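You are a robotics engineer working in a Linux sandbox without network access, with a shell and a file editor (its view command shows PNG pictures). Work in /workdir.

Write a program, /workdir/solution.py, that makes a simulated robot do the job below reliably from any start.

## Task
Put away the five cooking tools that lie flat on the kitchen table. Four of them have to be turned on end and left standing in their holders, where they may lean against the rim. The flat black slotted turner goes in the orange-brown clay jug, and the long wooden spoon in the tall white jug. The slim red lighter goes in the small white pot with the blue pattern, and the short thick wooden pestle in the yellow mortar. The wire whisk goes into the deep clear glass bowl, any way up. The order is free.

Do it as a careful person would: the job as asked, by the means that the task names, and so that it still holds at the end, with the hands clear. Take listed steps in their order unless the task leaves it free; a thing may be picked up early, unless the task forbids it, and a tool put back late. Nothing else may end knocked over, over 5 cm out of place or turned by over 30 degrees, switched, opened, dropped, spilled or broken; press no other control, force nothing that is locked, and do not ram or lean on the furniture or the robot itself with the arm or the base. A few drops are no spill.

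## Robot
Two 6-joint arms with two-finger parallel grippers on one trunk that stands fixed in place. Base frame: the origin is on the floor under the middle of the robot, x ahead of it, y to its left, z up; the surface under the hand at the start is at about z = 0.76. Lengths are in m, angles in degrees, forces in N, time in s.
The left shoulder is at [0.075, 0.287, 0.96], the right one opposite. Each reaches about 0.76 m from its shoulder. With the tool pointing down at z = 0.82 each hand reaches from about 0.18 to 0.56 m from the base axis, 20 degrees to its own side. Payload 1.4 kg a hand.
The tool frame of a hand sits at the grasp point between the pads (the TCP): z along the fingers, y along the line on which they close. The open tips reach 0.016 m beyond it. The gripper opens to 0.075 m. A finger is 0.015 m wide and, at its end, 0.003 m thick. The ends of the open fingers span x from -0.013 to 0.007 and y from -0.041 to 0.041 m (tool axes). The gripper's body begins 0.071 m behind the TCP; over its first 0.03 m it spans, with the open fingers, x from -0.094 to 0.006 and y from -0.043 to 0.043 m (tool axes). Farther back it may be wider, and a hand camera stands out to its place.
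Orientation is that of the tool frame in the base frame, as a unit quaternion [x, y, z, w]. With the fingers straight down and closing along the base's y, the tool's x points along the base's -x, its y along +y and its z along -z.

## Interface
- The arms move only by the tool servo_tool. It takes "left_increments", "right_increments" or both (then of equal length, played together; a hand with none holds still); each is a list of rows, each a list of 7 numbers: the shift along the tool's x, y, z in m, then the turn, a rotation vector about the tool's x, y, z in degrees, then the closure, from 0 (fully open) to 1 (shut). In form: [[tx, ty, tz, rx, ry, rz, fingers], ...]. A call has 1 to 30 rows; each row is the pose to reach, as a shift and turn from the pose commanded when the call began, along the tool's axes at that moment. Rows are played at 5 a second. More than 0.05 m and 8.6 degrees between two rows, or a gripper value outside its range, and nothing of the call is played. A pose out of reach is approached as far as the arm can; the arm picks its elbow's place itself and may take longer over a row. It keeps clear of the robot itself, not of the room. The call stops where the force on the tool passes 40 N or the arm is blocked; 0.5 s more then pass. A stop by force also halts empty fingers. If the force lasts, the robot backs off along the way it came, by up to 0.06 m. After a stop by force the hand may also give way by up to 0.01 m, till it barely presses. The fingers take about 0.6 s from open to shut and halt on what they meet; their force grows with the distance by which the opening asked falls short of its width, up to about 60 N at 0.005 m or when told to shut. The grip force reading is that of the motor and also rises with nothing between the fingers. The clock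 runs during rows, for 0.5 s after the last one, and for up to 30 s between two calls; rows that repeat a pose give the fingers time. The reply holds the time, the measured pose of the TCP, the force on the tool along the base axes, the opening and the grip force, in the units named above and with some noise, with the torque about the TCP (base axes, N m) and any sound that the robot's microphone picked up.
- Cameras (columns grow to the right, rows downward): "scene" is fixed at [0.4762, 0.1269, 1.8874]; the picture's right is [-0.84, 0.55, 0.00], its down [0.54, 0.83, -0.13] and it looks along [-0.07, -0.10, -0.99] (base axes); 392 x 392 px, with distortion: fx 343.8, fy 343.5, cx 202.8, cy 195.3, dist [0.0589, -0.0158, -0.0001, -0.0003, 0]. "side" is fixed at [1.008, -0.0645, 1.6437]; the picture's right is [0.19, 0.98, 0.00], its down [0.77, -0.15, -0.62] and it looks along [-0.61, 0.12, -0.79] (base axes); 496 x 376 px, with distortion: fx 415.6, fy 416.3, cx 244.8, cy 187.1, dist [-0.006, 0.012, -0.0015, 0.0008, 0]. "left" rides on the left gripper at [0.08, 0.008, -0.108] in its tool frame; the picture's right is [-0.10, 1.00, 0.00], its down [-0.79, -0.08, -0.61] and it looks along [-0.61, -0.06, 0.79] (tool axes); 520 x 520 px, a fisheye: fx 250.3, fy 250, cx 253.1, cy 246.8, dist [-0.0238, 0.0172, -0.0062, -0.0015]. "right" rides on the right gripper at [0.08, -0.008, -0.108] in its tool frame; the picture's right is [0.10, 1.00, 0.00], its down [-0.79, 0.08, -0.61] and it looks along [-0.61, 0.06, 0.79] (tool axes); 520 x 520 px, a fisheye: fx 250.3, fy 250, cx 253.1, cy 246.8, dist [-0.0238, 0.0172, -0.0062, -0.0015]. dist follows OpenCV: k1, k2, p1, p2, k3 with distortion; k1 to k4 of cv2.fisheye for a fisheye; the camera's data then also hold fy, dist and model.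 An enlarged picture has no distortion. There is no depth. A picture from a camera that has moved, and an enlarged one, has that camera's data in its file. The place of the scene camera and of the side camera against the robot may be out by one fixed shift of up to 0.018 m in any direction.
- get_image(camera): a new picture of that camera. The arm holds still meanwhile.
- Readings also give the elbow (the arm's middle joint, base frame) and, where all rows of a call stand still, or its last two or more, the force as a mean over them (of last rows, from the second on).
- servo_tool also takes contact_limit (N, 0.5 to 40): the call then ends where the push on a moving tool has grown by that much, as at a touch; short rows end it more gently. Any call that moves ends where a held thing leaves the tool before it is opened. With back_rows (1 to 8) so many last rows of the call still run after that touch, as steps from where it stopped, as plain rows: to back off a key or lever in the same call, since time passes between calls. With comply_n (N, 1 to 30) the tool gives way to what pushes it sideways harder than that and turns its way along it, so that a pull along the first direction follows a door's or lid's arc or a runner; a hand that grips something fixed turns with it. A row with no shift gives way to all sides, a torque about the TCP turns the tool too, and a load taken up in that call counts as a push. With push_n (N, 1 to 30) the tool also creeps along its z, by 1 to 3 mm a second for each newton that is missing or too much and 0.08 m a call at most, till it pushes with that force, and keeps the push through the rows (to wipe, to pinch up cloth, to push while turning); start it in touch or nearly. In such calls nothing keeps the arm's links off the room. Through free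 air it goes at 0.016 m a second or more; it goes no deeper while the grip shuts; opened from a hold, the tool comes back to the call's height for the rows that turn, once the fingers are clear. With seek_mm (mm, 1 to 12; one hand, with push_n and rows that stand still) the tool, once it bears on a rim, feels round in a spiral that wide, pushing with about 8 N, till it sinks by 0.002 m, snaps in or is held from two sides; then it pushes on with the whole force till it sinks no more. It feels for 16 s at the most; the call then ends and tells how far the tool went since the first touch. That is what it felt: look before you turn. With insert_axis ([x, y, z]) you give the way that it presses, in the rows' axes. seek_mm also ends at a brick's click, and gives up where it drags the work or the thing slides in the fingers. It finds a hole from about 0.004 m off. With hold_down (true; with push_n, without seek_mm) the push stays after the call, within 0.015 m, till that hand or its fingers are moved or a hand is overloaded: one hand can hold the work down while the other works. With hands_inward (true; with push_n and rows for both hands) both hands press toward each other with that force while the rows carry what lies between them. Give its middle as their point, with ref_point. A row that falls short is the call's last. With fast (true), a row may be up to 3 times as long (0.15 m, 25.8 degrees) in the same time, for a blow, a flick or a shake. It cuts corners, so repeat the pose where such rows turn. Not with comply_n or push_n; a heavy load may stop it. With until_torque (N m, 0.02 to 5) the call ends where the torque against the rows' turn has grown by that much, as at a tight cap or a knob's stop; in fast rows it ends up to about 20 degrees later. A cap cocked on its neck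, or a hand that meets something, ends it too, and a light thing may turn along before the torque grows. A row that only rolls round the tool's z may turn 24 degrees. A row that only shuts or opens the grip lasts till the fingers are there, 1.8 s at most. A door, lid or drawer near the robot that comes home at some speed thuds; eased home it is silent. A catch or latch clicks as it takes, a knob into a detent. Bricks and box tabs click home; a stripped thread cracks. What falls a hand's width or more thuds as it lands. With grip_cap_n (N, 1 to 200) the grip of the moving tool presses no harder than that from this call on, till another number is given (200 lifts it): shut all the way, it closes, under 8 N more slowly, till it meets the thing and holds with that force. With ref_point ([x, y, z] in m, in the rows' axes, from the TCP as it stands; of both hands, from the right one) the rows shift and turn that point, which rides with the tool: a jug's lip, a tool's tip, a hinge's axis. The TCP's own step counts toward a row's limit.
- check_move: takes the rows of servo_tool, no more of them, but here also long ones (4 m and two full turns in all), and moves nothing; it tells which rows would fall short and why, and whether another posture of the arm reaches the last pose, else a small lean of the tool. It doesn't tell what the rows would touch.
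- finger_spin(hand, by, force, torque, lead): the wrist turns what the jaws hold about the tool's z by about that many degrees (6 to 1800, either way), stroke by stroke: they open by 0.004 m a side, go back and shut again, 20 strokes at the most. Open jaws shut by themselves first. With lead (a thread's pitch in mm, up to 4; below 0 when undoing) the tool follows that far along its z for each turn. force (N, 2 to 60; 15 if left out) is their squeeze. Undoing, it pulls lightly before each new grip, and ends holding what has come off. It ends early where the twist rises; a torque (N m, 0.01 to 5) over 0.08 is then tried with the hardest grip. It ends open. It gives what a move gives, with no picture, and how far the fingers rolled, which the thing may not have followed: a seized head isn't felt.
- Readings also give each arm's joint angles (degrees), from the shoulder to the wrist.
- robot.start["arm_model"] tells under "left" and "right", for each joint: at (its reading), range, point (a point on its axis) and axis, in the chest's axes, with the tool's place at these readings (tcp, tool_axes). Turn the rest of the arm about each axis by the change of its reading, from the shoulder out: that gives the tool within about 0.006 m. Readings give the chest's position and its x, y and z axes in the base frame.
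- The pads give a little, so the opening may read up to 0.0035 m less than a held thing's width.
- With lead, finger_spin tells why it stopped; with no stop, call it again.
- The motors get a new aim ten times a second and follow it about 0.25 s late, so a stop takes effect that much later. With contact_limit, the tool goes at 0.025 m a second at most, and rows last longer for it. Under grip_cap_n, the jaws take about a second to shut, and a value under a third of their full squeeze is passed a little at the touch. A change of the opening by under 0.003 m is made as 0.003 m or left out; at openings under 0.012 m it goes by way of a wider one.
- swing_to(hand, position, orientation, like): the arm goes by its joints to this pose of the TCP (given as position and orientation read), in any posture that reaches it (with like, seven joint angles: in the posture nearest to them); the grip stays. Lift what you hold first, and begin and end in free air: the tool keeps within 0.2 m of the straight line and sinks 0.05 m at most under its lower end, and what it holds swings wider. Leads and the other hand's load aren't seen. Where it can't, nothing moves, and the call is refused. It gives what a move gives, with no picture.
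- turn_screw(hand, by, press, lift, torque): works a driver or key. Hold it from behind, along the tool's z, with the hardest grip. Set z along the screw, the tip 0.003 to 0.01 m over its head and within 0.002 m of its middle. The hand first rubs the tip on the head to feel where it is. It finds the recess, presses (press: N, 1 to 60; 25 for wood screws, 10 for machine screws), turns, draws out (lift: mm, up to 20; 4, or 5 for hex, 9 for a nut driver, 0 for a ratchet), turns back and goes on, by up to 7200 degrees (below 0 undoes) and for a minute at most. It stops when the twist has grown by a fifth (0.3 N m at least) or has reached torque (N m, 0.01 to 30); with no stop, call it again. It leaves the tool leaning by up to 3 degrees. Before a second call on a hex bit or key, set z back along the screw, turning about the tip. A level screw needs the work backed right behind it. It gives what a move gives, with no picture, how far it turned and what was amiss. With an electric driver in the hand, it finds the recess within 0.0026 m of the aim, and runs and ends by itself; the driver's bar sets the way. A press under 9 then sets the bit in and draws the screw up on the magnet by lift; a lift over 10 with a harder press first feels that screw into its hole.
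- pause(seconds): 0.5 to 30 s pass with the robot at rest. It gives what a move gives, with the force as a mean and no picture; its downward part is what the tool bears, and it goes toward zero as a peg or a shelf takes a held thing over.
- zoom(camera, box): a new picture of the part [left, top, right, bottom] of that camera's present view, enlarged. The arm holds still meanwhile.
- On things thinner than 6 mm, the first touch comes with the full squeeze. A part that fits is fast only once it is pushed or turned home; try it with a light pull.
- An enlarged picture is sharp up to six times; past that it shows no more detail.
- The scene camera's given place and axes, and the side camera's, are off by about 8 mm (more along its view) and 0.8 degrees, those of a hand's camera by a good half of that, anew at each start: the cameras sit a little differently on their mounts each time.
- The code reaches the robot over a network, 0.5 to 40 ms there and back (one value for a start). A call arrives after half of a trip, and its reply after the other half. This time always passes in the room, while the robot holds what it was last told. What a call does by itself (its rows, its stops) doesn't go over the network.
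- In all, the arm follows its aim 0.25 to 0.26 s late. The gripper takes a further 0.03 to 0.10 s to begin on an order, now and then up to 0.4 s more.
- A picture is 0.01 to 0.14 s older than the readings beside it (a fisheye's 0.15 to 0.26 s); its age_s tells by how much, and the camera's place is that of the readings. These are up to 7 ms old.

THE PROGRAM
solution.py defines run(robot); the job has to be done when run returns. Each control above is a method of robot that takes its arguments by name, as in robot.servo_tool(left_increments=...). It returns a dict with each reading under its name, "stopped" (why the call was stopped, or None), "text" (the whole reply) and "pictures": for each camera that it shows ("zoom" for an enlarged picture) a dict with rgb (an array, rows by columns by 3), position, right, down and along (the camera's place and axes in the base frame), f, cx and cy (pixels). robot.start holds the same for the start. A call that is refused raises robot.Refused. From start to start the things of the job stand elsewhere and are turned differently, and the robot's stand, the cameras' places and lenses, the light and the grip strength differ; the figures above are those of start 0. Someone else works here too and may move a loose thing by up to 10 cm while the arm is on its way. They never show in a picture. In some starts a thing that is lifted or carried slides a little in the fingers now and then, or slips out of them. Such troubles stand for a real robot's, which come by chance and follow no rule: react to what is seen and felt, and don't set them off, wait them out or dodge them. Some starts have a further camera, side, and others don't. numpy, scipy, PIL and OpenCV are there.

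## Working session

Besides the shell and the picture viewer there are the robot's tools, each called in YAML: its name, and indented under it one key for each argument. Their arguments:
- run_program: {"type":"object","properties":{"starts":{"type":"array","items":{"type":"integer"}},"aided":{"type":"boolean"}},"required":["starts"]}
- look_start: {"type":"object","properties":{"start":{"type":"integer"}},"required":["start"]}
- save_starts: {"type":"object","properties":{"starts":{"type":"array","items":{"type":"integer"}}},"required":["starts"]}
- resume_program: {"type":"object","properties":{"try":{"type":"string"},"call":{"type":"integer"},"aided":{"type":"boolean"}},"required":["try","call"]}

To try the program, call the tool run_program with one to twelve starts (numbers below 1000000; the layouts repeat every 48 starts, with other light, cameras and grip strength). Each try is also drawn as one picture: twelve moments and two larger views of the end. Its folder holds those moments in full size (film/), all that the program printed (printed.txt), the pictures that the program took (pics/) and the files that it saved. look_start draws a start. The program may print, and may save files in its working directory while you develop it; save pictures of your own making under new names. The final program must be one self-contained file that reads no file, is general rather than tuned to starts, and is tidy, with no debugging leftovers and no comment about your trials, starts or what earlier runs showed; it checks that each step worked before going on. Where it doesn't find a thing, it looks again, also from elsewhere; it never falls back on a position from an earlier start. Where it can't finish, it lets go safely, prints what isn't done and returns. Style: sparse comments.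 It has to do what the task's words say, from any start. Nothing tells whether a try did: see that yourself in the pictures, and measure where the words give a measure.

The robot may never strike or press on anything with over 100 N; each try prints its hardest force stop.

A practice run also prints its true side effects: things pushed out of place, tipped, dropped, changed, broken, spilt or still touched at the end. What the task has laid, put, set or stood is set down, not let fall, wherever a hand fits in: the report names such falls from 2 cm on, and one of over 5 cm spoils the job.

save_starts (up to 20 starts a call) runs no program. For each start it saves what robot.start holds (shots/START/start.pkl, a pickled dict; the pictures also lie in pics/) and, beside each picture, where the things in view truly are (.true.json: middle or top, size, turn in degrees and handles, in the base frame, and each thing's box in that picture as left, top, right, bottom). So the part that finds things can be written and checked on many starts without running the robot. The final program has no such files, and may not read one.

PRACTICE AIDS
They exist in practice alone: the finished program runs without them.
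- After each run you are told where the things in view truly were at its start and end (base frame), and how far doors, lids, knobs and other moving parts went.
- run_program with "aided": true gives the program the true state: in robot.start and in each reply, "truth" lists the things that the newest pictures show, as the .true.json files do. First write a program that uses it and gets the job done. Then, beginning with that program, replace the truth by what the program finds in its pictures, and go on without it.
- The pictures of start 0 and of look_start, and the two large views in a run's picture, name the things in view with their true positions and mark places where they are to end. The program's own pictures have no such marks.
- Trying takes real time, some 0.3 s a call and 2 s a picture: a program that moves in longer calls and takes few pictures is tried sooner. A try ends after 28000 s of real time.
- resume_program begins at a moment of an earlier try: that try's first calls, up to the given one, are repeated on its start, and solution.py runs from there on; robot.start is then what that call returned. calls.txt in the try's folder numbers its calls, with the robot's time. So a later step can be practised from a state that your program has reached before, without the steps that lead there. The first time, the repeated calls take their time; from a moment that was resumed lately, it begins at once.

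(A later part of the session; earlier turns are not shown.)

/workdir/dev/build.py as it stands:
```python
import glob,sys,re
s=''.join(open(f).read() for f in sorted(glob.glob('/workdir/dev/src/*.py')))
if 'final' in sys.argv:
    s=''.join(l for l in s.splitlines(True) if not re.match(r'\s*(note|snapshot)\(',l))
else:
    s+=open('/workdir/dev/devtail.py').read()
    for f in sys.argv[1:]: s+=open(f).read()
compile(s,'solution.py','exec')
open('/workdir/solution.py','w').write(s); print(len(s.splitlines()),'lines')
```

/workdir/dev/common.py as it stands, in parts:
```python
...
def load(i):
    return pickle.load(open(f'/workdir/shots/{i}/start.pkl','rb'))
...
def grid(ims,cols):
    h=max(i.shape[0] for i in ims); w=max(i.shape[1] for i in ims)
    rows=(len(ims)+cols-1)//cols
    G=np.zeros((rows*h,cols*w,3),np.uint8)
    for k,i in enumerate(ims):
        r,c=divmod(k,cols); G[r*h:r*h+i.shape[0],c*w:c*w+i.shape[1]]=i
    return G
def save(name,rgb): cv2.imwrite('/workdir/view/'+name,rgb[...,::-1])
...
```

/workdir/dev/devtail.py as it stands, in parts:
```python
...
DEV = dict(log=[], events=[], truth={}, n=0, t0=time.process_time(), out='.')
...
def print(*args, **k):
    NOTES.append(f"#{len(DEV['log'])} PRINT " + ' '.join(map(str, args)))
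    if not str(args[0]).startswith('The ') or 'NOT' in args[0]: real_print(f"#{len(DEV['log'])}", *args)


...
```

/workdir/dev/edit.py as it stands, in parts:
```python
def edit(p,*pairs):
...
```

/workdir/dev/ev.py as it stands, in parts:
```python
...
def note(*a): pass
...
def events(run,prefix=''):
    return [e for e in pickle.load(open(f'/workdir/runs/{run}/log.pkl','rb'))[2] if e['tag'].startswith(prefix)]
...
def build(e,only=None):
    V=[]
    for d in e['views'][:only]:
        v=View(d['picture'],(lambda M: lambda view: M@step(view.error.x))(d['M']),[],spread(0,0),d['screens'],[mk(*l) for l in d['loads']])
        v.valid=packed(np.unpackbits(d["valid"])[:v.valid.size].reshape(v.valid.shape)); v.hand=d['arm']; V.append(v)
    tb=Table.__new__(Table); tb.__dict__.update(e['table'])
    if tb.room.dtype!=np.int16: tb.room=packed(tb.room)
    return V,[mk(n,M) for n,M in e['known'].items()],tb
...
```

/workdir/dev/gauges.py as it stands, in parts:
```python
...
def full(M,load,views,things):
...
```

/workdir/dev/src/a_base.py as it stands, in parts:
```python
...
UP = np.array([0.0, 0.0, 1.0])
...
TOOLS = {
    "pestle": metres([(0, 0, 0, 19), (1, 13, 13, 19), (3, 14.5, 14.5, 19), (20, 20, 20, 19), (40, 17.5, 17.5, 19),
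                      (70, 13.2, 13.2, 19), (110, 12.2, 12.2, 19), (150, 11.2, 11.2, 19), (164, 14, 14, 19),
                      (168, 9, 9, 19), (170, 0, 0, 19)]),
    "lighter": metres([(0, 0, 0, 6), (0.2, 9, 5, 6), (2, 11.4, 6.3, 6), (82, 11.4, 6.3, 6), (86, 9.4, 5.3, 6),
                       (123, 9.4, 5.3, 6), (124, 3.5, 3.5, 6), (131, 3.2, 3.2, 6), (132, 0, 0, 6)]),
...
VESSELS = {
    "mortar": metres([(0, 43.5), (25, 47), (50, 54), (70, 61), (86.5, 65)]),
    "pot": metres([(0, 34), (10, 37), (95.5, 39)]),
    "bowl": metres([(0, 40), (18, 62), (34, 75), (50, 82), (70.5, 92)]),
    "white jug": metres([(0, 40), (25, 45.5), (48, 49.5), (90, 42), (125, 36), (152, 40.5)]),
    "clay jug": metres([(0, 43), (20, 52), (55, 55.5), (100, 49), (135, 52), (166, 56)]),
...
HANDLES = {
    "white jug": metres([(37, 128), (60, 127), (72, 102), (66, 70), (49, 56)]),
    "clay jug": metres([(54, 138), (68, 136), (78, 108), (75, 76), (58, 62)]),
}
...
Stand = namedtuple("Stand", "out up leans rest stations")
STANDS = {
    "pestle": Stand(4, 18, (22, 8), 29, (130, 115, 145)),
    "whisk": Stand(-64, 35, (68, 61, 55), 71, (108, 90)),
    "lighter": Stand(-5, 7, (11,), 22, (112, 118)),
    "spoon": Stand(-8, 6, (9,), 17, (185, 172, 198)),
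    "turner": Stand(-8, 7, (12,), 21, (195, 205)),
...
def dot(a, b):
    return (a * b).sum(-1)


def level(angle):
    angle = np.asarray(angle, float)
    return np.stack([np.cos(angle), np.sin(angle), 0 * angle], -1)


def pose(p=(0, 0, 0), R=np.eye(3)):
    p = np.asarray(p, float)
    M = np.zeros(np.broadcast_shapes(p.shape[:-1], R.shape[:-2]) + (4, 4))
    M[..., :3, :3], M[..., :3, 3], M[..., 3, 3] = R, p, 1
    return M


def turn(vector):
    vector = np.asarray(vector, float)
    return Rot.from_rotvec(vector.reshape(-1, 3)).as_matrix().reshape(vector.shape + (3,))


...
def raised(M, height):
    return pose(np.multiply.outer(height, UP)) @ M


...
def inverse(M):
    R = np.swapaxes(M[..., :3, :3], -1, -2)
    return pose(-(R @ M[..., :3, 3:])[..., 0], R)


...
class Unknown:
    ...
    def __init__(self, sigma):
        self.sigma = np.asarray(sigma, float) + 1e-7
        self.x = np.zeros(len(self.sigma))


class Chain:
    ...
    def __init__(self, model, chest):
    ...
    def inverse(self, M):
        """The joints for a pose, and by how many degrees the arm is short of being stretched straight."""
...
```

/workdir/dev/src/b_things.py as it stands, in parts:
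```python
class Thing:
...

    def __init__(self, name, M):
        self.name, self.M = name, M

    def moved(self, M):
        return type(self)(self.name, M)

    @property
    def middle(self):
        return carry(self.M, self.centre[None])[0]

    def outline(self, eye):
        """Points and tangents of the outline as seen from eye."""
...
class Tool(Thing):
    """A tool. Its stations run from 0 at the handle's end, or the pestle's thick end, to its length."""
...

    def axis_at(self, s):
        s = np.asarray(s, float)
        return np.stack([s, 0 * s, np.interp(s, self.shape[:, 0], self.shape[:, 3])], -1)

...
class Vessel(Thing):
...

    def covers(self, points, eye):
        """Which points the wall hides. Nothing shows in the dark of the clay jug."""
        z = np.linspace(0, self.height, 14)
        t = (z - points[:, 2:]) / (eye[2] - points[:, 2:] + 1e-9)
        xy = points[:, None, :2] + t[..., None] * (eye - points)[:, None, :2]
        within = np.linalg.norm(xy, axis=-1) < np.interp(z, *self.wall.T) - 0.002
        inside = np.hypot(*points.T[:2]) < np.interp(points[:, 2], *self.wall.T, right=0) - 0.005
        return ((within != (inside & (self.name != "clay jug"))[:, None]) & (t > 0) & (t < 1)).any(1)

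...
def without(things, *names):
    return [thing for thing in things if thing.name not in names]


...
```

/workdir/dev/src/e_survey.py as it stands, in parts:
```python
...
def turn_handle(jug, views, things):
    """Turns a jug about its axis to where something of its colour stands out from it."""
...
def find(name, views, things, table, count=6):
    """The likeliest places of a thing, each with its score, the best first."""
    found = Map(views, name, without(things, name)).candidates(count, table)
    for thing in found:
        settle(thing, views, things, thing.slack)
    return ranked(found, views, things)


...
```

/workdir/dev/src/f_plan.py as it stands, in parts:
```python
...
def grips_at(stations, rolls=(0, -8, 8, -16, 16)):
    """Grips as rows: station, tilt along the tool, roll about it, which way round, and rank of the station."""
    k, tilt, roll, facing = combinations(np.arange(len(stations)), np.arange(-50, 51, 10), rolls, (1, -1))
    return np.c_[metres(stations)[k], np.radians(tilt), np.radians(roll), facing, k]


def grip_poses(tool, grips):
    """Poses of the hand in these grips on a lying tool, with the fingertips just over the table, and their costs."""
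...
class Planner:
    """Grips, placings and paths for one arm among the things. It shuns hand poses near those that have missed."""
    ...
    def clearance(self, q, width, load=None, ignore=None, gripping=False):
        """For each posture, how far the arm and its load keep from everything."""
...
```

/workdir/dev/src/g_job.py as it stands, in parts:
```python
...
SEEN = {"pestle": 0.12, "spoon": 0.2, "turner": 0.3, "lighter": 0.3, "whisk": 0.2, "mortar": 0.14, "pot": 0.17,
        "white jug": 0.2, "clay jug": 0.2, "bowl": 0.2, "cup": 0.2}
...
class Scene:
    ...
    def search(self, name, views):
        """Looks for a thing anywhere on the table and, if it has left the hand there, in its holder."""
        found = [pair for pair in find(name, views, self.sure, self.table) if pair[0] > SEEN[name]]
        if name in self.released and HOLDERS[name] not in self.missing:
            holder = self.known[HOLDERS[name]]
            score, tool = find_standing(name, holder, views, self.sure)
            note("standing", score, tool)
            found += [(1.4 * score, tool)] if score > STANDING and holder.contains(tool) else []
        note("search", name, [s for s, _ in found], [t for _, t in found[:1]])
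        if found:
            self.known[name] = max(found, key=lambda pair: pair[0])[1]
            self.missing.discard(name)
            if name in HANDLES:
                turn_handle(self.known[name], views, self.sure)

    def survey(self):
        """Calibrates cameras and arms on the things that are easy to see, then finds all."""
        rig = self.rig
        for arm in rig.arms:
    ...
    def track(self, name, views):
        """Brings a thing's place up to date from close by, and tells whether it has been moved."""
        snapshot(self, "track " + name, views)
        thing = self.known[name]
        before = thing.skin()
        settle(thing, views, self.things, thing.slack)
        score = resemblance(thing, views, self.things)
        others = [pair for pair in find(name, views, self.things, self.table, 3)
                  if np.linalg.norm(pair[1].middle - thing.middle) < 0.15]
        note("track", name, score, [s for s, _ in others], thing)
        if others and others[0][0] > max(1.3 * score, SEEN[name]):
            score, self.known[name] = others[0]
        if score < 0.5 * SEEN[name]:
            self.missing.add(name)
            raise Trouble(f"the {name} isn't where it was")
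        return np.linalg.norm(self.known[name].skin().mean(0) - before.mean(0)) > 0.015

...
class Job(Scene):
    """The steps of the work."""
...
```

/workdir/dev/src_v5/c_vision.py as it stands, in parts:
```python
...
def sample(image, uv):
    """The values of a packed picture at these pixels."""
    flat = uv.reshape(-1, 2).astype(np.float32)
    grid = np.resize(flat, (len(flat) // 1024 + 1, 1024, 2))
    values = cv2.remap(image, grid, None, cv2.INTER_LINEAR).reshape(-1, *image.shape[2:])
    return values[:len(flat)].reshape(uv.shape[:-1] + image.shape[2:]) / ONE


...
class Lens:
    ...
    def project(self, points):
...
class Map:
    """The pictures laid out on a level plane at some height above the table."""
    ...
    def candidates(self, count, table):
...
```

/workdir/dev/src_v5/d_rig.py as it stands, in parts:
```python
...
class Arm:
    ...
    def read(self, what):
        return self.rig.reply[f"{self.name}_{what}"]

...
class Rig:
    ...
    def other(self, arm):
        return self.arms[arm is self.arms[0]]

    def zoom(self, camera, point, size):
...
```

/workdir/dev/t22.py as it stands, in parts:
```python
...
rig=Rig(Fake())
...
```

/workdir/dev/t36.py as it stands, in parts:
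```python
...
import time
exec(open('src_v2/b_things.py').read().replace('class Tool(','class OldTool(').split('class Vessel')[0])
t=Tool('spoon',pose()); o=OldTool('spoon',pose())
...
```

```bash
cd /workdir/dev; cat > t61.py <<'E'
from ev import *
from t22 import rig
e=[e for e in events('023_start540') if e['k']==209][0]
V,T,tb=build(e,0); W={t.name:t for t in T}; cups=[Vessel('cup',M) for M in e['cups']]
print({n:t.middle for n,t in W.items()},[c.middle for c in cups])
for a,d in zip(rig.arms,e['arms']): a.offsets.x=d['offsets']; a.shift.x=d['shift']; print(d['offsets'])
tool=W['lighter']
for a in rig.arms:
  P=Planner(a,T+cups,tb,[])
  for skew in (0,15,-15,30,-30):
    for rolls in ((0,8,-8,16,-16),(24,-24),(32,-32)):
        g=grips_at((10,18,26,35,45,55,65,75,90,105,118),rolls); g[:,4]=0
        M,c=grip_poses(tool,g)
        M=pose(M[:,:3,3],turn(np.radians(skew)*UP)@M[:,:3,:3])
        st=raised(M,[[0],[0.03],[0.06]])
        margin=np.min([a.inverse(m)[1] for m in st],0); room=np.min([P.clearance(a.inverse(m)[0],0.047,None,'lighter',True) for m in st],0)
        ok=(margin>0.5)&(c<np.inf)
        if ok.any():
            k=np.where(ok,room,-1).argmax(); print(a.name,skew,rolls[-1],ok.sum(),'room',round(room[k]*1000),'margin',margin[k].round(1),g[k,0],np.degrees(g[k,1:3]).round(),g[k,3],c[k].round(1))
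E
OMP_NUM_THREADS=1 python3 t61.py
```

```text
{'mortar': array([ 0.64, -0.26,  0.85]), 'clay jug': array([0.71, 0.09, 0.93]), 'white jug': array([ 0.75, -0.11,  0.91]), 'pot': array([ 0.59, -0.12,  0.86]), 'bowl': array([0.7 , 0.27, 0.83]), 'turner': array([0.43, 0.18, 0.78]), 'lighter': array([ 0.65, -0.04,  0.77]), 'spoon': array([ 0.45, -0.18,  0.77]), 'pestle': array([ 0.62, -0.22,  0.85]), 'whisk': array([0.71, 0.35, 0.84])} [array([ 0.69, -0.4 ,  0.86]), array([ 0.67, -0.52,  0.86])]
[ 0.15  0.57 -1.19  0.03 -0.33 -0.79]
[-1.41  1.14 -1.82  2.05 -2.42  1.69]
left 0 -24 11 room 5 margin 2.8 0.035 [50. 24.] -1.0 30.2
left 0 -32 69 room 25 margin 7.3 0.026 [30. 32.] -1.0 47.5
left 15 -16 4 room 7 margin 2.3 0.035 [50. 16.] -1.0 15.6
left 15 -24 14 room 16 margin 5.3 0.026 [40. 24.] -1.0 29.5
left 15 -32 25 room 21 margin 13.6 0.026 [40. 32.] -1.0 48.1
left -15 -32 24 room 22 margin 4.5 0.01 [20. 32.] -1.0 47.2
left 30 -16 12 room 11 margin 8.5 0.035 [50. 16.] -1.0 15.6
left 30 -24 14 room 11 margin 7.4 0.018 [40. 24.] -1.0 29.5
left 30 -32 21 room 15 margin 14.5 0.01 [40. 32.] -1.0 48.2
left -30 -32 7 room 6 margin 2.0 0.01 [ 0. 32.] -1.0 46.9
right 0 -24 69 room -7 margin 1.7 0.035 [-40.  24.] 1.0 29.4
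right 0 -32 114 room -2 margin 2.7 0.035 [-20.  32.] 1.0 47.0
right 15 -32 108 room 0 margin 3.2 0.075 [ 0. 32.] 1.0 46.3
right -15 -16 28 room -6 margin 2.2 0.01 [-50.  16.] 1.0 15.8
right -15 -24 41 room -5 margin 4.8 0.018 [-40.  24.] 1.0 29.5
right -15 -32 62 room -4 margin 12.1 0.01 [-40.  32.] 1.0 48.2
right 30 -24 8 room -12 margin 2.2 0.118 [10. 24.] 1.0 22.5
right 30 -32 87 room 20 margin 1.0 0.045 [10. 32.] 1.0 46.7
right -30 -16 36 room -6 margin 8.4 0.01 [-50.  16.] 1.0 15.8
right -30 -24 27 room -8 margin 3.2 0.075 [-30.  24.] 1.0 28.6
right -30 -32 34 room -7 margin 0.8 0.09 [-20.  32.] 1.0 38.0
```

```bash
cd /workdir/dev; cat > t62.py <<'E'
from common import *
import sys,os,re
n=0
for d in sorted(sum([glob.glob('/workdir/runs/'+a+'*') for a in sys.argv[1:]],[])):
    if not os.path.exists(d+'/notes.txt'): continue
    N=open(d+'/notes.txt').read().split('\n'); n+=1
    for i,l in enumerate(N):
        if 'PRINT' in l and ('left the tool' in l or 'slipped' in l):
            prev=[x for x in N[:i] if ' plan ' in x][-1].split(); nm=prev[3]
            nxt=[x for x in N[i:] if f' search {nm}' in x][:1]
            g=[x for x in N[:i] if ' gauge ' in x][-1]; 
            print(os.path.basename(d),l.split()[0],nm,' '.join(prev[6:9]),'from',re.search(r'mid \[(.*?)\]',g).group(1),'thud' if any('thud' in x for x in N[i-3:i+3]) else '','|',nxt and ' '.join(nxt[0].split()[4:])[:150])
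print(n)
E
python3 t62.py 009 01 02
```

```text
009_start204 #618 spoon [ 0.185 0.175 from  0.509 -0.276  0.822  | (2.630 1.667 1.641 1.612 1.440 1.334 0.404) [spoon mid [ 0.487 -0.27 0.768] x [ 0.002 -1. -0.008] err [ 1 -4 0] true yaw -90.0 tilt 13]
010_start282 #343 lighter [ 0.1 0.5 from 0.55  0.012 0.804  | (2.147 1.669 1.196 1.149 0.473 0.288 0.261) [lighter mid [0.486 0.011 0.765] x [ 0.279 -0.96 0.004] err [ 7 -6 -1] true yaw 17.0 tilt 90]
011_start295 #191 whisk [ 0.09 0.175 from  0.694 -0.229  0.879  | (0.417 0.303 0.286 0.217 0.208) ([whisk mid [0.469 0.303 0.781] x [ 0.007 -1. 0.002] err [-15 -1 -4] true yaw -92.0 tilt 36])
011_start331 #336 turner [ 0.195 0.175 from 0.365 0.184 0.822  | (0.639) ([turner mid [0.413 0.145 0.776] x [ 0.158 -0.987 0.001] err [-7 1 6] true yaw -81.0 tilt 0])
012_start337 #278 turner [ 0.195 0. from 0.427 0.169 0.821  | (0.599) ([turner mid [0.459 0.162 0.775] x [0.213 0.977 0.003] err [ 1 -5 5] true yaw 79.0 tilt 0])
012_start344 #441 turner [ 0.195 0. from  0.669 -0.13   0.942  | (0.539) ([turner mid [0.372 0.181 0.776] x [-0.059 -0.998 0.008] err [6 3 6] true yaw -93.0 tilt 0])
012_start364 #303 spoon [ 0.185 -0.175 from  0.447 -0.176  0.809  | (0.503 0.345 0.328 0.314 0.303 0.260) ([spoon mid [ 0.482 -0.128 0.769] x [ 0.863 -0.505 0.001] err [-4 2 1] true yaw -31.0 tilt 13])
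018_start24 #366 turner [ 0.195 0. from  0.619 -0.144  0.94   | (0.638) ([turner mid [0.296 0.152 0.775] x [ 0.043 -0.999 0.003] err [-8 -4 5] true yaw -87.0 tilt 0])
018_start344 #121 whisk [ 0.108 -0.349 from  0.588 -0.273  0.884  | (0.395 0.277 0.245 0.231 0.213 0.207) ([whisk mid [0.471 0.113 0.781] x [0.115 0.993 0.002] err [ 6 -4 -6] true yaw 83.0 tilt 0])
018_start40 #283 spoon [ 0.185 0. from  0.533 -0.179  0.866  | (0.515 0.411 0.323 0.278 0.278 0.211) ([spoon mid [ 0.449 -0.23 0.769] x [-0.037 -0.999 -0.005] err [-1 3 1] true yaw -93.0 tilt 13])Traceback (most recent call last):
  File "/workdir/dev/t62.py", line 11, in <module>
    g=[x for x in N[:i] if ' gauge ' in x][-1];
      ~~~~~~~~~~~~~~~~~~~~~~~~~~~~~~~~~~~~^^^^
IndexError: list index out of range
```

```bash
cd /workdir/dev; sed -i "s/g=\[x for x in N\[:i\] if ' gauge ' in x\]\[-1\];/g=[x for x in N[:i] if ' track ' in x][-1]/" t62.py; python3 t62.py 018 019 02 | tail -n +4 | cut -c1-260; python3 ev.py 023_start556 291:1,4,6,7 537:1,4,6,7 2>&1 | tail -3
```

```text
018_start42 #70 pestle [ 0.145 -0.524 from  0.422 -0.307  0.781  | (0.342 0.204 0.125) ([pestle mid [ 0.404 -0.304 0.781] x [-0.998 -0.019 0.066] err [ 7 -5 -3] true yaw -86.0 tilt 86])
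018_start42 #416 turner [ 0.195 0.175 from 0.397 0.214 0.775  | (0.637) ([turner mid [0.459 0.123 0.776] x [ 0.469 -0.883 -0.005] err [10 -5 6] true yaw -61.0 tilt 0])
019_start406 #249 turner [ 0.195 -0.175 from 0.365 0.164 0.776  | (0.607 0.302) ([turner mid [0.416 0.118 0.777] x [ 0.952 0.307 -0.006] err [ 4 -4 8] true yaw 19.0 tilt 0])
020_start447 #148 whisk [ 0.108 -0.175 from 0.395 0.169 0.78   | (0.378 0.239) ([whisk mid [0.485 0.167 0.781] x [-0.525 0.851 0.001] err [ 0 0 -4] true yaw 118.0 tilt 36])
020_start447 #196 whisk [ 0.108 -0.524 from 0.485 0.167 0.781  | (0.363 0.282 0.218) ([whisk mid [0.48 0.176 0.78 ] x [-0.502 0.865 0. ] err [-3 -2 -7] true yaw 119.0 tilt 0])
021_start509 #288 spoon [ 0.185 -0.175 from  0.357 -0.179  0.767  | (0.446 0.330 0.303 0.283 0.271) ([spoon mid [ 0.349 -0.181 0.768] x [-0.017 -1. 0.005] err [1 1 0] true yaw -92.0 tilt 0])
021_start511 #122 whisk [ 0.09 0.175 from 0.49  0.296 0.781  | (0.396 0.259 0.258 0.231 0.215) ([whisk mid [0.527 0.282 0.78 ] x [ 0.13 0.992 -0.008] err [-6 -3 2] true yaw 86.0 tilt 125])
023_start526 #144 whisk [ 0.108 0.175 from 0.492 0.311 0.78   | (0.352 0.335 0.236 0.208 0.202) ([whisk mid [0.515 0.319 0.781] x [ 0.153 -0.988 0.001] err [-17 9 0] true yaw -86.0 tilt 72])
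023_start556 #203 lighter [0.018 0.349 0.14 from 0.588 0.019 0.766  | (0.636 0.517 0.463 0.387 0.329) ([lighter mid [0.598 0.032 0.767] x [-0.002 -1. 0.001] err [-8 2 1] true yaw 0.0 tilt 90])
023_start556 #257 lighter [0.018 0.349 0.14 from 0.598 0.032 0.766 thud | () ()
023_start573 #303 turner [ 0.195 0. from 0.348 0.15  0.776  | (0.392) ([turner mid [0.622 0.165 0.774] x [ 0.937 0.349 -0. ] err [ -6 -12 5] true yaw 22.0 tilt 172])
48
    k,_,sel=a.partition(':'); e=[e for e in E if e['k']==int(k)][-1]; V,T,tb=build(e)
                                ~~~~~~~~~~~~~~~~~~~~~~~~~~~~~~~~^^^^
IndexError: list index out of range
```

```bash
cd /workdir/dev; grep -n "search lighter" /workdir/runs/023_start556/notes.txt | cut -c1-80; python3 - <<'E'
from ev import *
import sys
E=events('023_start556','tour'); print([e['k'] for e in E])
e=E[1]; print(e['truth']['lighter'],e['truth']['turner'])
V,T,tb=build(e); p=np.array(e['truth']['lighter']['centre']); ims=[]
for v in V:
    uv=v.project(p[None])[0]
    if sample(v.valid,uv[None])[0]>0.99:
        r=v.f[0]*0.11/np.linalg.norm(p-v.eye); k=300/(2*r)
        ims.append(cv2.warpAffine(v.rgb,np.array([[k,0,150-k*uv[0]],[0,k,150-k*uv[1]]]),(300,300),flags=cv2.INTER_CUBIC))
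save('c.png',grid(ims[:8],4))
E
```

```text
4:#50 c5 search lighter (0.625 0.488 0.355 0.351) ([lighter mid [0.589 0.023 0.7
12:#50 c46 search lighter (0.670 0.534 0.427 0.347) ([lighter mid [0.588 0.02  0
129:#237 c129 search lighter (0.636 0.517 0.463 0.387 0.329) ([lighter mid [0.59
156:#309 c149 search lighter () ()
200:#383 c173 search lighter () ()
246:#459 c194 search lighter () ()
248:#507 c205 search lighter () ()
250:#537 c211 search lighter (0.318) ([lighter mid [0.494 0.185 0.765] x [-0.561
297:#593 c235 search lighter (0.683) ([lighter mid [ 0.573 -0.102  0.831] x [-0.
[135, 237, 309, 383, 459, 507, 537]
{'name': 'lighter', 'centre': [0.606, 0.03, 0.766], 'size': [0.022, 0.012, 0.132], 'yaw': 0.0, 'tilt': 90, 'foot_top_z': [0.76, 0.772]} {'name': 'turner', 'centre': [0.428, 0.233, 0.77], 'size': [0.327, 0.077, 0.019], 'yaw': -92.0, 'tilt': 0, 'foot_top_z': [0.76, 0.779], 'handles': [[0.432, 0.338, 0.769]]}
```

View /workdir/view/c.png

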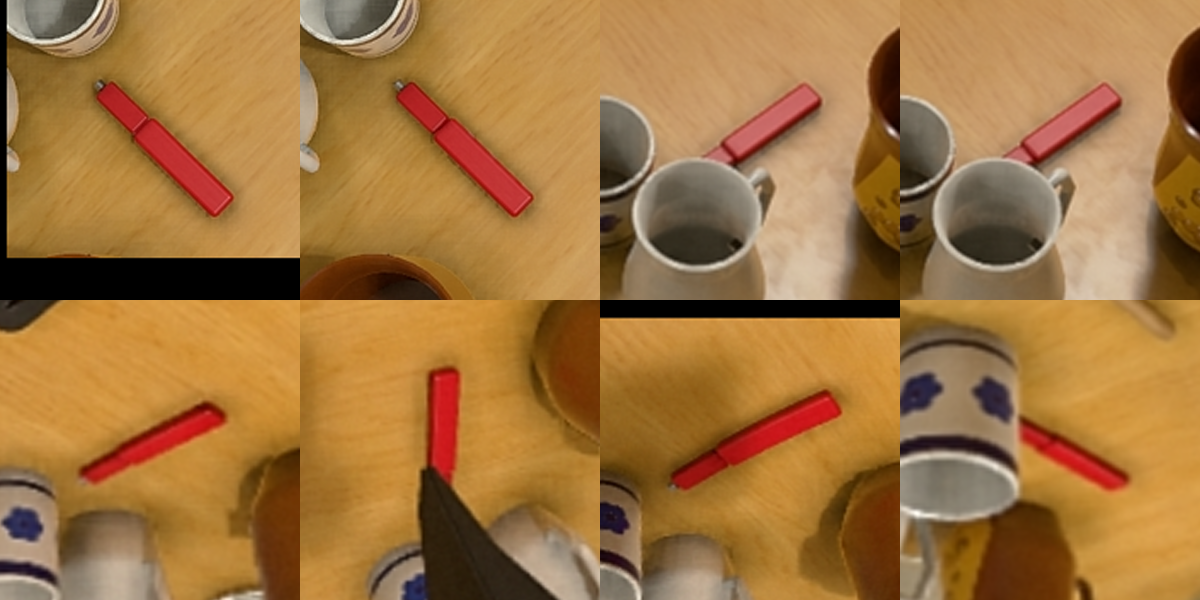

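```bash
cd /workdir/dev; cat > crop.py <<'E'
from ev import *
import sys
e=[e for e in events(sys.argv[1]) if e['k']==int(sys.argv[2])][0]; nm=sys.argv[3]; print(e['truth'][nm])
V,T,tb=build(e); p=np.array(e['truth'][nm]['centre']); ims=[]
for v in V:
    uv=v.project(p[None])[0]
    if sample(v.valid,uv[None])[0]>0.99:
        r=v.f[0]*float(sys.argv[4])/np.linalg.norm(p-v.eye); k=260/(2*r)
        ims.append(cv2.warpAffine(v.rgb,np.array([[k,0,130-k*uv[0]],[0,k,130-k*uv[1]]]),(260,260),flags=cv2.INTER_CUBIC))
save('c.png',grid(ims[::max(1,len(ims)//4)][:4],4))
E
python3 crop.py 023_start556 309 lighter 0.11
```

```text
{'name': 'lighter', 'centre': [0.506, 0.188, 0.771], 'size': [0.022, 0.012, 0.132], 'yaw': 31.0, 'tilt': 90, 'foot_top_z': [0.76, 0.782]}
```

View /workdir/view/c.png

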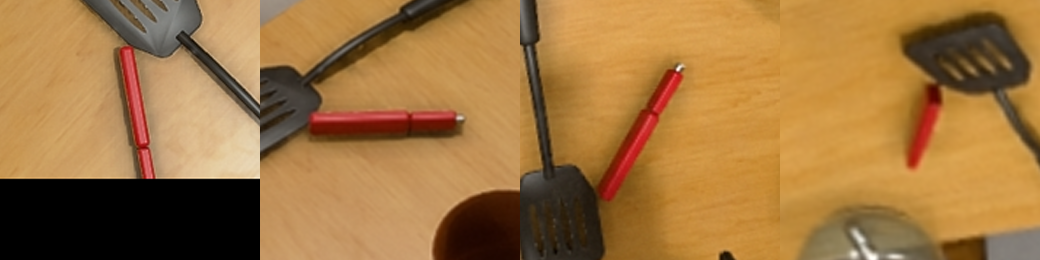

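```bash
cd /workdir/dev; export OMP_NUM_THREADS=1; python3 - <<'E'
from edit import edit
edit('a_base.py',('"pestle": Stand(4, 18, (22, 8), 29,','"pestle": Stand(7, 18, (24, 8), 29,'))
edit('b_things.py',
("""    def moved(self, M):
        return type(self)(self.name, M)

""",""),
("""    def __init__(self, name, M):
        super().__init__(name, M)
        self.shape, self.stand = TOOLS[name], STANDS[name]
""","""    def __init__(self, name, M, shape=None):
        super().__init__(name, M)
        self.shape, self.stand = TOOLS[name] if shape is None else shape, STANDS[name]
"""),
("""    def axis_at(self, s):""","""    def moved(self, M):
        return Tool(self.name, M, self.shape)

    def on_edge(self):
        s, a, b, _ = self.shape.T
        return Tool(self.name, self.M, np.c_[s, b, a, np.full(len(s), a.max())])

    def axis_at(self, s):"""),
("""    def covers(self, points, eye):""","""    def moved(self, M):
        return Vessel(self.name, M)

    def covers(self, points, eye):"""))
edit('e_survey.py',
("""    found = Map(views, name, without(things, name)).candidates(count, table)
""","""    found = Map(views, name, without(things, name)).candidates(count, table)
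    found += [thing.on_edge() for thing in found if name == "lighter"]
"""))
edit('g_job.py',
("""        if found:
            self.known[name] = max(found, key=lambda pair: pair[0])[1]
            self.missing.discard(name)
            if name in HANDLES:
                turn_handle(self.known[name], views, self.sure)
""","""        if found:
            self.learn(max(found, key=lambda pair: pair[0])[1], views)

    def learn(self, thing, views):
        self.known[thing.name] = thing
        self.missing.discard(thing.name)
        if thing.name in HANDLES:
            turn_handle(thing, views, self.sure)
"""),
("""        others = [pair for pair in find(name, views, self.things, self.table, 3)
                  if np.linalg.norm(pair[1].middle - thing.middle) < 0.15]
""","""        others = [(merit, other) for merit, other in find(name, views, self.things, self.table, 3)
                  if np.linalg.norm(other.middle - thing.middle) < 0.15
                  and (name in VESSELS or dot(other.M[:3, 0], thing.M[:3, 0]) > 0)]
"""),
("""            score, self.known[name] = others[0]
        if score < 0.5 * SEEN[name]:""","""            self.learn(others[0][1], views)
        elif score < 0.5 * SEEN[name]:"""))
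E
cat > peek.py <<'E'


plain_let_go = Job.let_go


def peeking(self, arm):
    name = arm.load.name

    def peek(tag):
        if name == 'pestle':
            self.rig.zoom('scene', self.known['mortar'].middle, 0.3)
            note('peek', tag, DEV['truth'].get(name, {}).get('tilt'), np.array(DEV['truth'].get(name, {}).get('centre', 0)) * 1000)
    peek('held')
    plain_let_go(self, arm)
    peek('open')


Job.let_go = peeking
E
cat > t63.py <<'E'
from ev import *
import sys
for run,tag in [('023_start556','tour'),('023_start539','track lighter'),('023_start540','track lighter'),('022_start513','track lighter'),('022_start512','survey'),('019_start405','survey'),('019_start405','track lighter'),('018_start3030','survey'),('018_start4062','survey')]:
    for e in events(run,tag):
        V,T,tb=build(e)
        if tag=='tour' and 'lighter' not in e['missing']: continue
        for W in [V]+([V[:6]] if tag=='survey' else []):
            F=find('lighter',W,[t for t in T if t.name not in e['missing']],tb,6 if tag!='track lighter' else 3)
            tr=e['truth']['lighter']; tx=level(np.radians(tr['yaw']-90))
            print(run,e['k'],tag,len(W),'top',tr['foot_top_z'][1],[f"{s:.2f}{'E' if t.shape is not TOOLS['lighter'] else 'f'}{'+' if t.M[:3,0]@tx>0 else '-'}{np.linalg.norm(t.middle-tr['centre'])*1000:.0f}" for s,t in F[:5]],flush=True)
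E
python3 t63.py
```

```text
023_start556 237 tour 14 top 0.772 ['0.64f+8', '0.52f-13', '0.46f+23', '0.41E+10', '0.39f-27']
023_start556 309 tour 20 top 0.782 ['0.54E-9', '0.42E+14', '0.27f+14', '0.23f-11', '0.17E-59']
023_start556 383 tour 14 top 0.782 ['0.58E-8', '0.36E+9', '0.22f+6', '0.22f+39', '0.21E+49']
023_start556 459 tour 14 top 0.782 ['0.45E-9', '0.33E+13', '0.23f+14', '0.20f-10', '0.13f+26']
023_start556 507 tour 20 top 0.782 ['0.56E-8', '0.44E+13', '0.27f+14', '0.23f-10', '0.22E+36']
023_start556 537 tour 14 top 0.782 ['0.59E-8', '0.46E+13', '0.32f+13', '0.25f-7', '0.16E-33']
023_start539 186 track lighter 3 top 0.772 ['0.56f+5', '0.44f-12', '0.28f-50', '0.22E+6', '0.08E-8']
023_start539 229 track lighter 3 top 0.772 ['0.41f+5', '0.28f-12', '0.21f-51', '0.18E+6', '0.08E-15']
023_start539 259 track lighter 3 top 0.772 ['0.40f-8', '0.37f+8', '0.26E+8', '0.23E-7', '0.19E-48']
023_start539 274 track lighter 3 top 0.772 ['0.47f-7', '0.46f+6', '0.22f-45', '0.11E-12', '0.10E-49']
023_start540 164 track lighter 3 top 0.772 ['0.44f+4', '0.28f-5', '0.25f-45', '0.24E+11', '0.22E-5']
022_start513 187 track lighter 3 top 0.772 ['0.50f+9', '0.42f-13', '0.23f-52', '0.18E+11', '0.06E-14']
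022_start513 216 track lighter 3 top 0.772 ['0.41f-12', '0.37f+6', '0.29f-29', '0.15E-13', '0.10E-31']
022_start513 231 track lighter 3 top 0.772 ['0.47f+5', '0.44f-10', '0.23f-48', '0.14E-15', '0.06E-52']
022_start512 50 survey 20 top 0.772 ['0.67f+4', '0.53f-10', '0.43f-25', '0.41E+5', '0.38E-10']
022_start512 50 survey 6 top 0.772 ['0.62f+4', '0.48f-8', '0.35f-25', '0.31f+32', '0.25f+4']
019_start405 48 survey 18 top 0.772 ['0.66f+16', '0.50f-11', '0.36f-36', '0.34f+19', '0.34E-11']
019_start405 48 survey 6 top 0.772 ['0.60f+15', '0.49f-11', '0.34f+15', '0.29f-35', '0.24f+32']
019_start405 146 track lighter 2 top 0.772 ['0.50f+16', '0.38f-12', '0.27f-39', '-0.03E-40', '-0.06E-15']
018_start3030 50 survey 20 top 0.772 ['0.59f+9', '0.51f-15', '0.38f-31', '0.33f+30', '0.30E+9']
018_start3030 50 survey 6 top 0.772 ['0.51f-16', '0.50f+11', '0.33f-30', '0.18E+35', '0.17f+31']
018_start4062 50 survey 20 top 0.772 ['0.66f+7', '0.47f-5', '0.42f+21', '0.41E+9', '0.35E-12']
018_start4062 50 survey 6 top 0.772 ['0.60f+7', '0.49f-4', '0.42f+16', '0.38f+36', '0.35f-40']
```

```bash
cd /workdir/dev; python3 build.py peek.py; rm -f /workdir/runs/00*/log.pkl /workdir/runs/01[0-7]*/log.pkl
```

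```text
1777 lines
```

run_program:
  starts: [577,604,588,586,583,594,618,596]
  aided: true

```text
start 577: the program ran to its end; ended at 549 s after 429 calls; force stops 0; side effects: none; picture: runs/024_start577/film.png
truly, at the start (base frame, m): pestle middle [0.466, -0.302, 0.783], turned -84.0 degrees; mortar top [0.738, -0.263, 0.774], turned 12.0 degrees; turner middle [0.43, 0.174, 0.77], turned 95.0 degrees; clay jug top [0.717, 0.108, 0.765], turned 6.0 degrees; wooden spoon middle [0.453, -0.18, 0.77], turned -91.0 degrees; milk jug top [0.698, -0.067, 0.765], turned -37.0 degrees; lighter middle [0.595, 0.017, 0.766], turned 0.0 degrees; lighter pot top [0.545, -0.118, 0.765], turned -103.0 degrees; whisk middle [0.539, 0.266, 0.787], turned 90.0 degrees; glass bowl middle [0.688, 0.385, 0.796], turned 8.0 degrees; blue and white pot middle [0.545, -0.118, 0.808], turned -103.0 degrees
truly, at the end (base frame, m): pestle middle [0.709, -0.225, 0.856], turned -170.0 degrees; mortar top [0.738, -0.263, 0.774], turned 12.0 degrees; turner middle [0.748, 0.141, 0.907], turned 46.0 degrees; wooden spoon middle [0.725, -0.068, 0.903], turned -3.0 degrees; lighter middle [0.557, -0.131, 0.828], turned 43.0 degrees; lighter pot top [0.545, -0.118, 0.765], turned -103.0 degrees; whisk middle [0.692, 0.459, 0.846], turned 89.0 degrees; glass bowl middle [0.688, 0.385, 0.796], turned 8.0 degrees
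#340 Trying again: the turner isn't under the fingers

start 604: the program ran to its end; ended at 476 s after 382 calls; force stops 0; side effects: none; picture: runs/024_start604/film.png
truly, at the start (base frame, m): pestle middle [0.466, -0.302, 0.783], turned -84.0 degrees; mortar top [0.664, -0.25, 0.774], turned 106.0 degrees; turner middle [0.428, 0.233, 0.77], turned -92.0 degrees; clay jug top [0.728, 0.098, 0.765], turned 8.0 degrees; wooden spoon middle [0.453, -0.18, 0.77], turned -91.0 degrees; milk jug top [0.688, -0.092, 0.765], turned 96.0 degrees; lighter middle [0.595, 0.017, 0.766], turned 0.0 degrees; lighter pot top [0.58, -0.09, 0.765], turned -90.0 degrees; whisk middle [0.514, 0.236, 0.787], turned 90.0 degrees; glass bowl middle [0.665, 0.369, 0.796], turned 0.0 degrees; blue and white pot middle [0.58, -0.09, 0.808], turned -90.0 degrees
truly, at the end (base frame, m): pestle middle [0.642, -0.208, 0.856], turned -168.0 degrees; mortar top [0.664, -0.25, 0.774], turned 106.0 degrees; turner middle [0.773, 0.093, 0.908], turned -8.0 degrees; wooden spoon middle [0.714, -0.091, 0.904], turned 3.0 degrees; milk jug top [0.688, -0.092, 0.765], turned 96.0 degrees; lighter middle [0.595, -0.103, 0.829], turned 50.0 degrees; lighter pot top [0.58, -0.09, 0.765], turned -90.0 degrees; whisk middle [0.684, 0.441, 0.846], turned 83.0 degrees; glass bowl middle [0.665, 0.369, 0.796], turned 0.0 degrees

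start 588: the program ran to its end; ended at 479 s after 383 calls; force stops 0; side effects: none; picture: runs/024_start588/film.png
truly, at the start (base frame, m): pestle middle [0.466, -0.302, 0.783], turned -84.0 degrees; mortar top [0.646, -0.26, 0.774], turned -88.0 degrees; turner middle [0.43, 0.18, 0.77], turned -90.0 degrees; clay jug top [0.71, 0.09, 0.765], turned -90.0 degrees; wooden spoon middle [0.453, -0.18, 0.77], turned -91.0 degrees; milk jug top [0.751, -0.11, 0.765], turned 32.0 degrees; lighter middle [0.595, 0.017, 0.766], turned 0.0 degrees; lighter pot top [0.592, -0.112, 0.765], turned -75.0 degrees; whisk middle [0.54, 0.125, 0.787], turned 91.0 degrees; glass bowl middle [0.7, 0.27, 0.796], turned -90.0 degrees
truly, at the end (base frame, m): pestle middle [0.619, -0.299, 0.857], turned 47.0 degrees; mortar top [0.646, -0.26, 0.774], turned -88.0 degrees; turner middle [0.747, 0.064, 0.908], turned -42.0 degrees; clay jug top [0.71, 0.09, 0.765], turned -90.0 degrees; wooden spoon middle [0.771, -0.093, 0.904], turned 49.0 degrees; milk jug top [0.751, -0.11, 0.765], turned 32.0 degrees; lighter middle [0.611, -0.121, 0.83], turned 58.0 degrees; lighter pot top [0.592, -0.112, 0.765], turned -75.0 degrees; whisk middle [0.744, 0.338, 0.836], turned 67.0 degrees; glass bowl middle [0.7, 0.27, 0.796], turned -90.0 degrees

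start 586: the program ran to its end; ended at 548 s after 430 calls; force stops 0; side effects: none; picture: runs/024_start586/film.png
truly, at the start (base frame, m): pestle middle [0.416, -0.302, 0.783], turned -84.0 degrees; mortar top [0.607, -0.242, 0.774], turned -173.0 degrees; turner middle [0.369, 0.21, 0.77], turned 101.0 degrees; clay jug top [0.677, 0.132, 0.765], turned 74.0 degrees; wooden spoon middle [0.403, -0.18, 0.77], turned -91.0 degrees; lighter middle [0.545, 0.017, 0.766], turned 0.0 degrees; lighter pot top [0.515, -0.107, 0.765], turned -89.0 degrees; whisk middle [0.48, 0.25, 0.787], turned -90.0 degrees; glass bowl middle [0.683, 0.374, 0.796], turned 98.0 degrees; blue and white pot middle [0.515, -0.107, 0.808], turned -89.0 degrees; mug middle [0.62, -0.542, 0.806], turned -130.0 degrees; water glass middle [0.64, -0.4, 0.808], turned -90.0 degrees
truly, at the end (base frame, m): pestle middle [0.611, -0.291, 0.858], turned 59.0 degrees; mortar top [0.607, -0.242, 0.774], turned -173.0 degrees; turner middle [0.715, 0.159, 0.908], turned 32.0 degrees; wooden spoon middle [0.723, -0.088, 0.903], turned -6.0 degrees; lighter middle [0.522, -0.126, 0.83], turned 4.0 degrees; whisk middle [0.729, 0.315, 0.845], turned -48.0 degrees; glass bowl middle [0.683, 0.374, 0.796], turned 98.0 degrees
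#241 Trying again: the left arm stopped: stopped in row 4 (left hand): the held thing left the tool; the commanded pose is now the measured one

start 583: the program ran to its end; ended at 610 s after 468 calls; force stops 0; side effects: none; picture: runs/024_start583/film.png
truly, at the start (base frame, m): pestle middle [0.416, -0.252, 0.783], turned -84.0 degrees; mortar top [0.676, -0.202, 0.774], turned -58.0 degrees; turner middle [0.38, 0.23, 0.77], turned -90.0 degrees; clay jug top [0.66, 0.14, 0.765], turned -90.0 degrees; wooden spoon middle [0.403, -0.13, 0.77], turned -91.0 degrees; milk jug top [0.66, -0.007, 0.765], turned -114.0 degrees; lighter middle [0.545, 0.067, 0.766], turned 0.0 degrees; lighter pot top [0.484, -0.127, 0.765], turned 4.0 degrees; whisk middle [0.48, 0.3, 0.787], turned -90.0 degrees; glass bowl middle [0.617, 0.343, 0.796], turned 180.0 degrees; blue and white pot middle [0.484, -0.127, 0.808], turned 4.0 degrees; clay jug middle [0.676, 0.14, 0.843], turned -90.0 degrees; milk jug middle [0.655, -0.019, 0.835], turned -114.0 degrees
truly, at the end (base frame, m): pestle middle [0.654, -0.161, 0.856], turned -166.0 degrees; mortar top [0.676, -0.202, 0.774], turned -58.0 degrees; turner middle [0.686, 0.104, 0.908], turned -56.0 degrees; wooden spoon middle [0.687, -0.004, 0.905], turned 32.0 degrees; milk jug top [0.66, -0.007, 0.765], turned -114.0 degrees; lighter middle [0.485, -0.147, 0.83], turned -13.0 degrees; lighter pot top [0.484, -0.127, 0.765], turned 4.0 degrees; whisk middle [0.619, 0.418, 0.844], turned 82.0 degrees; glass bowl middle [0.617, 0.343, 0.796], turned 180.0 degrees
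#145 Trying again: the left arm stopped: stopped in row 4 (left hand): the held thing left the tool; the commanded pose is now the measured one

start 594: the program ran to its end; ended at 484 s after 386 calls; force stops 0; side effects: none; picture: runs/024_start594/film.png
truly, at the start (base frame, m): pestle middle [0.416, -0.302, 0.783], turned -84.0 degrees; mortar top [0.702, -0.19, 0.774], turned 16.0 degrees; turner middle [0.341, 0.157, 0.77], turned 95.0 degrees; clay jug top [0.66, 0.09, 0.765], turned -90.0 degrees; wooden spoon middle [0.403, -0.18, 0.77], turned -91.0 degrees; milk jug top [0.63, -0.033, 0.765], turned -3.0 degrees; lighter middle [0.545, 0.017, 0.766], turned 0.0 degrees; lighter pot top [0.505, -0.207, 0.765], turned 167.0 degrees; whisk middle [0.48, 0.25, 0.787], turned -90.0 degrees; glass bowl middle [0.702, 0.377, 0.796], turned -66.0 degrees; blue and white pot middle [0.505, -0.207, 0.808], turned 167.0 degrees; clay jug middle [0.676, 0.09, 0.843], turned -90.0 degrees; mug middle [0.62, -0.542, 0.806], turned -130.0 degrees; milk jug middle [0.642, -0.034, 0.835], turned -3.0 degrees; water glass middle [0.64, -0.4, 0.808], turned -90.0 degrees
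truly, at the end (base frame, m): pestle middle [0.669, -0.225, 0.856], turned 49.0 degrees; mortar top [0.702, -0.19, 0.774], turned 16.0 degrees; turner middle [0.696, 0.064, 0.908], turned -34.0 degrees; clay jug top [0.66, 0.09, 0.765], turned -90.0 degrees; wooden spoon middle [0.656, -0.032, 0.903], turned 1.0 degrees; milk jug top [0.63, -0.033, 0.765], turned -3.0 degrees; lighter middle [0.525, -0.215, 0.83], turned 75.0 degrees; lighter pot top [0.505, -0.207, 0.765], turned 167.0 degrees; whisk middle [0.777, 0.353, 0.842], turned -32.0 degrees; glass bowl middle [0.702, 0.377, 0.796], turned -66.0 degrees

start 618: the program ran to its end; ended at 667 s after 507 calls; force stops 0; side effects: none; picture: runs/024_start618/film.png
truly, at the start (base frame, m): pestle middle [0.416, -0.302, 0.783], turned -84.0 degrees; mortar top [0.722, -0.259, 0.774], turned -83.0 degrees; turner middle [0.386, 0.219, 0.77], turned -85.0 degrees; clay jug top [0.628, 0.063, 0.765], turned -88.0 degrees; wooden spoon middle [0.403, -0.18, 0.77], turned -91.0 degrees; milk jug top [0.67, -0.07, 0.765], turned -90.0 degrees; lighter middle [0.545, 0.017, 0.766], turned 0.0 degrees; lighter pot top [0.497, -0.149, 0.765], turned 87.0 degrees; whisk middle [0.522, 0.259, 0.787], turned 90.0 degrees; glass bowl middle [0.751, 0.378, 0.796], turned -81.0 degrees; blue and white pot middle [0.497, -0.149, 0.808], turned 87.0 degrees; mug middle [0.62, -0.542, 0.806], turned -130.0 degrees; clay jug middle [0.644, 0.063, 0.843], turned -88.0 degrees; water glass middle [0.64, -0.4, 0.808], turned -90.0 degrees
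truly, at the end (base frame, m): pestle middle [0.688, -0.292, 0.856], turned 68.0 degrees; mortar top [0.722, -0.259, 0.774], turned -83.0 degrees; turner middle [0.662, 0.033, 0.908], turned -44.0 degrees; clay jug top [0.628, 0.063, 0.765], turned -88.0 degrees; wooden spoon middle [0.696, -0.07, 0.904], turned -2.0 degrees; milk jug top [0.67, -0.07, 0.765], turned -90.0 degrees; lighter middle [0.513, -0.163, 0.829], turned 51.0 degrees; lighter pot top [0.497, -0.149, 0.765], turned 87.0 degrees; whisk middle [0.774, 0.306, 0.844], turned -80.0 degrees; glass bowl middle [0.751, 0.378, 0.796], turned -81.0 degrees
#198 Trying again: the left arm stopped: stopped in row 4 (left hand): the held thing left the tool; the commanded pose is now the measured one
#298 Trying again: the left arm stopped: stopped in row 1 (left hand): the held thing left the tool; the commanded pose is now the measured one

start 596: the program ran to its end; ended at 518 s after 422 calls; force stops 0; side effects: none; picture: runs/024_start596/film.png
truly, at the start (base frame, m): pestle middle [0.416, -0.252, 0.783], turned -84.0 degrees; mortar top [0.761, -0.218, 0.774], turned 78.0 degrees; turner middle [0.38, 0.23, 0.77], turned -90.0 degrees; clay jug top [0.668, 0.137, 0.765], turned 13.0 degrees; wooden spoon middle [0.403, -0.13, 0.77], turned -91.0 degrees; lighter middle [0.545, 0.067, 0.766], turned 0.0 degrees; lighter pot top [0.501, -0.088, 0.765], turned 49.0 degrees; whisk middle [0.495, 0.307, 0.787], turned 102.0 degrees; glass bowl middle [0.744, 0.404, 0.796], turned -87.0 degrees; blue and white pot middle [0.501, -0.088, 0.808], turned 49.0 degrees; clay jug middle [0.664, 0.153, 0.843], turned 13.0 degrees; milk jug middle [0.657, -0.035, 0.835],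 turned 71.0 degrees
truly, at the end (base frame, m): pestle middle [0.774, -0.264, 0.855], turned 73.0 degrees; mortar top [0.761, -0.218, 0.774], turned 78.0 degrees; turner middle [0.708, 0.158, 0.909], turned 36.0 degrees; clay jug top [0.668, 0.137, 0.765], turned 13.0 degrees; wooden spoon middle [0.68, -0.048, 0.903], turned 5.0 degrees; lighter middle [0.498, -0.103, 0.827], turned -9.0 degrees; lighter pot top [0.501, -0.088, 0.765], turned 50.0 degrees; whisk middle [0.775, 0.333, 0.841], turned -81.0 degrees; glass bowl middle [0.744, 0.404, 0.796], turned -87.0 degrees
```

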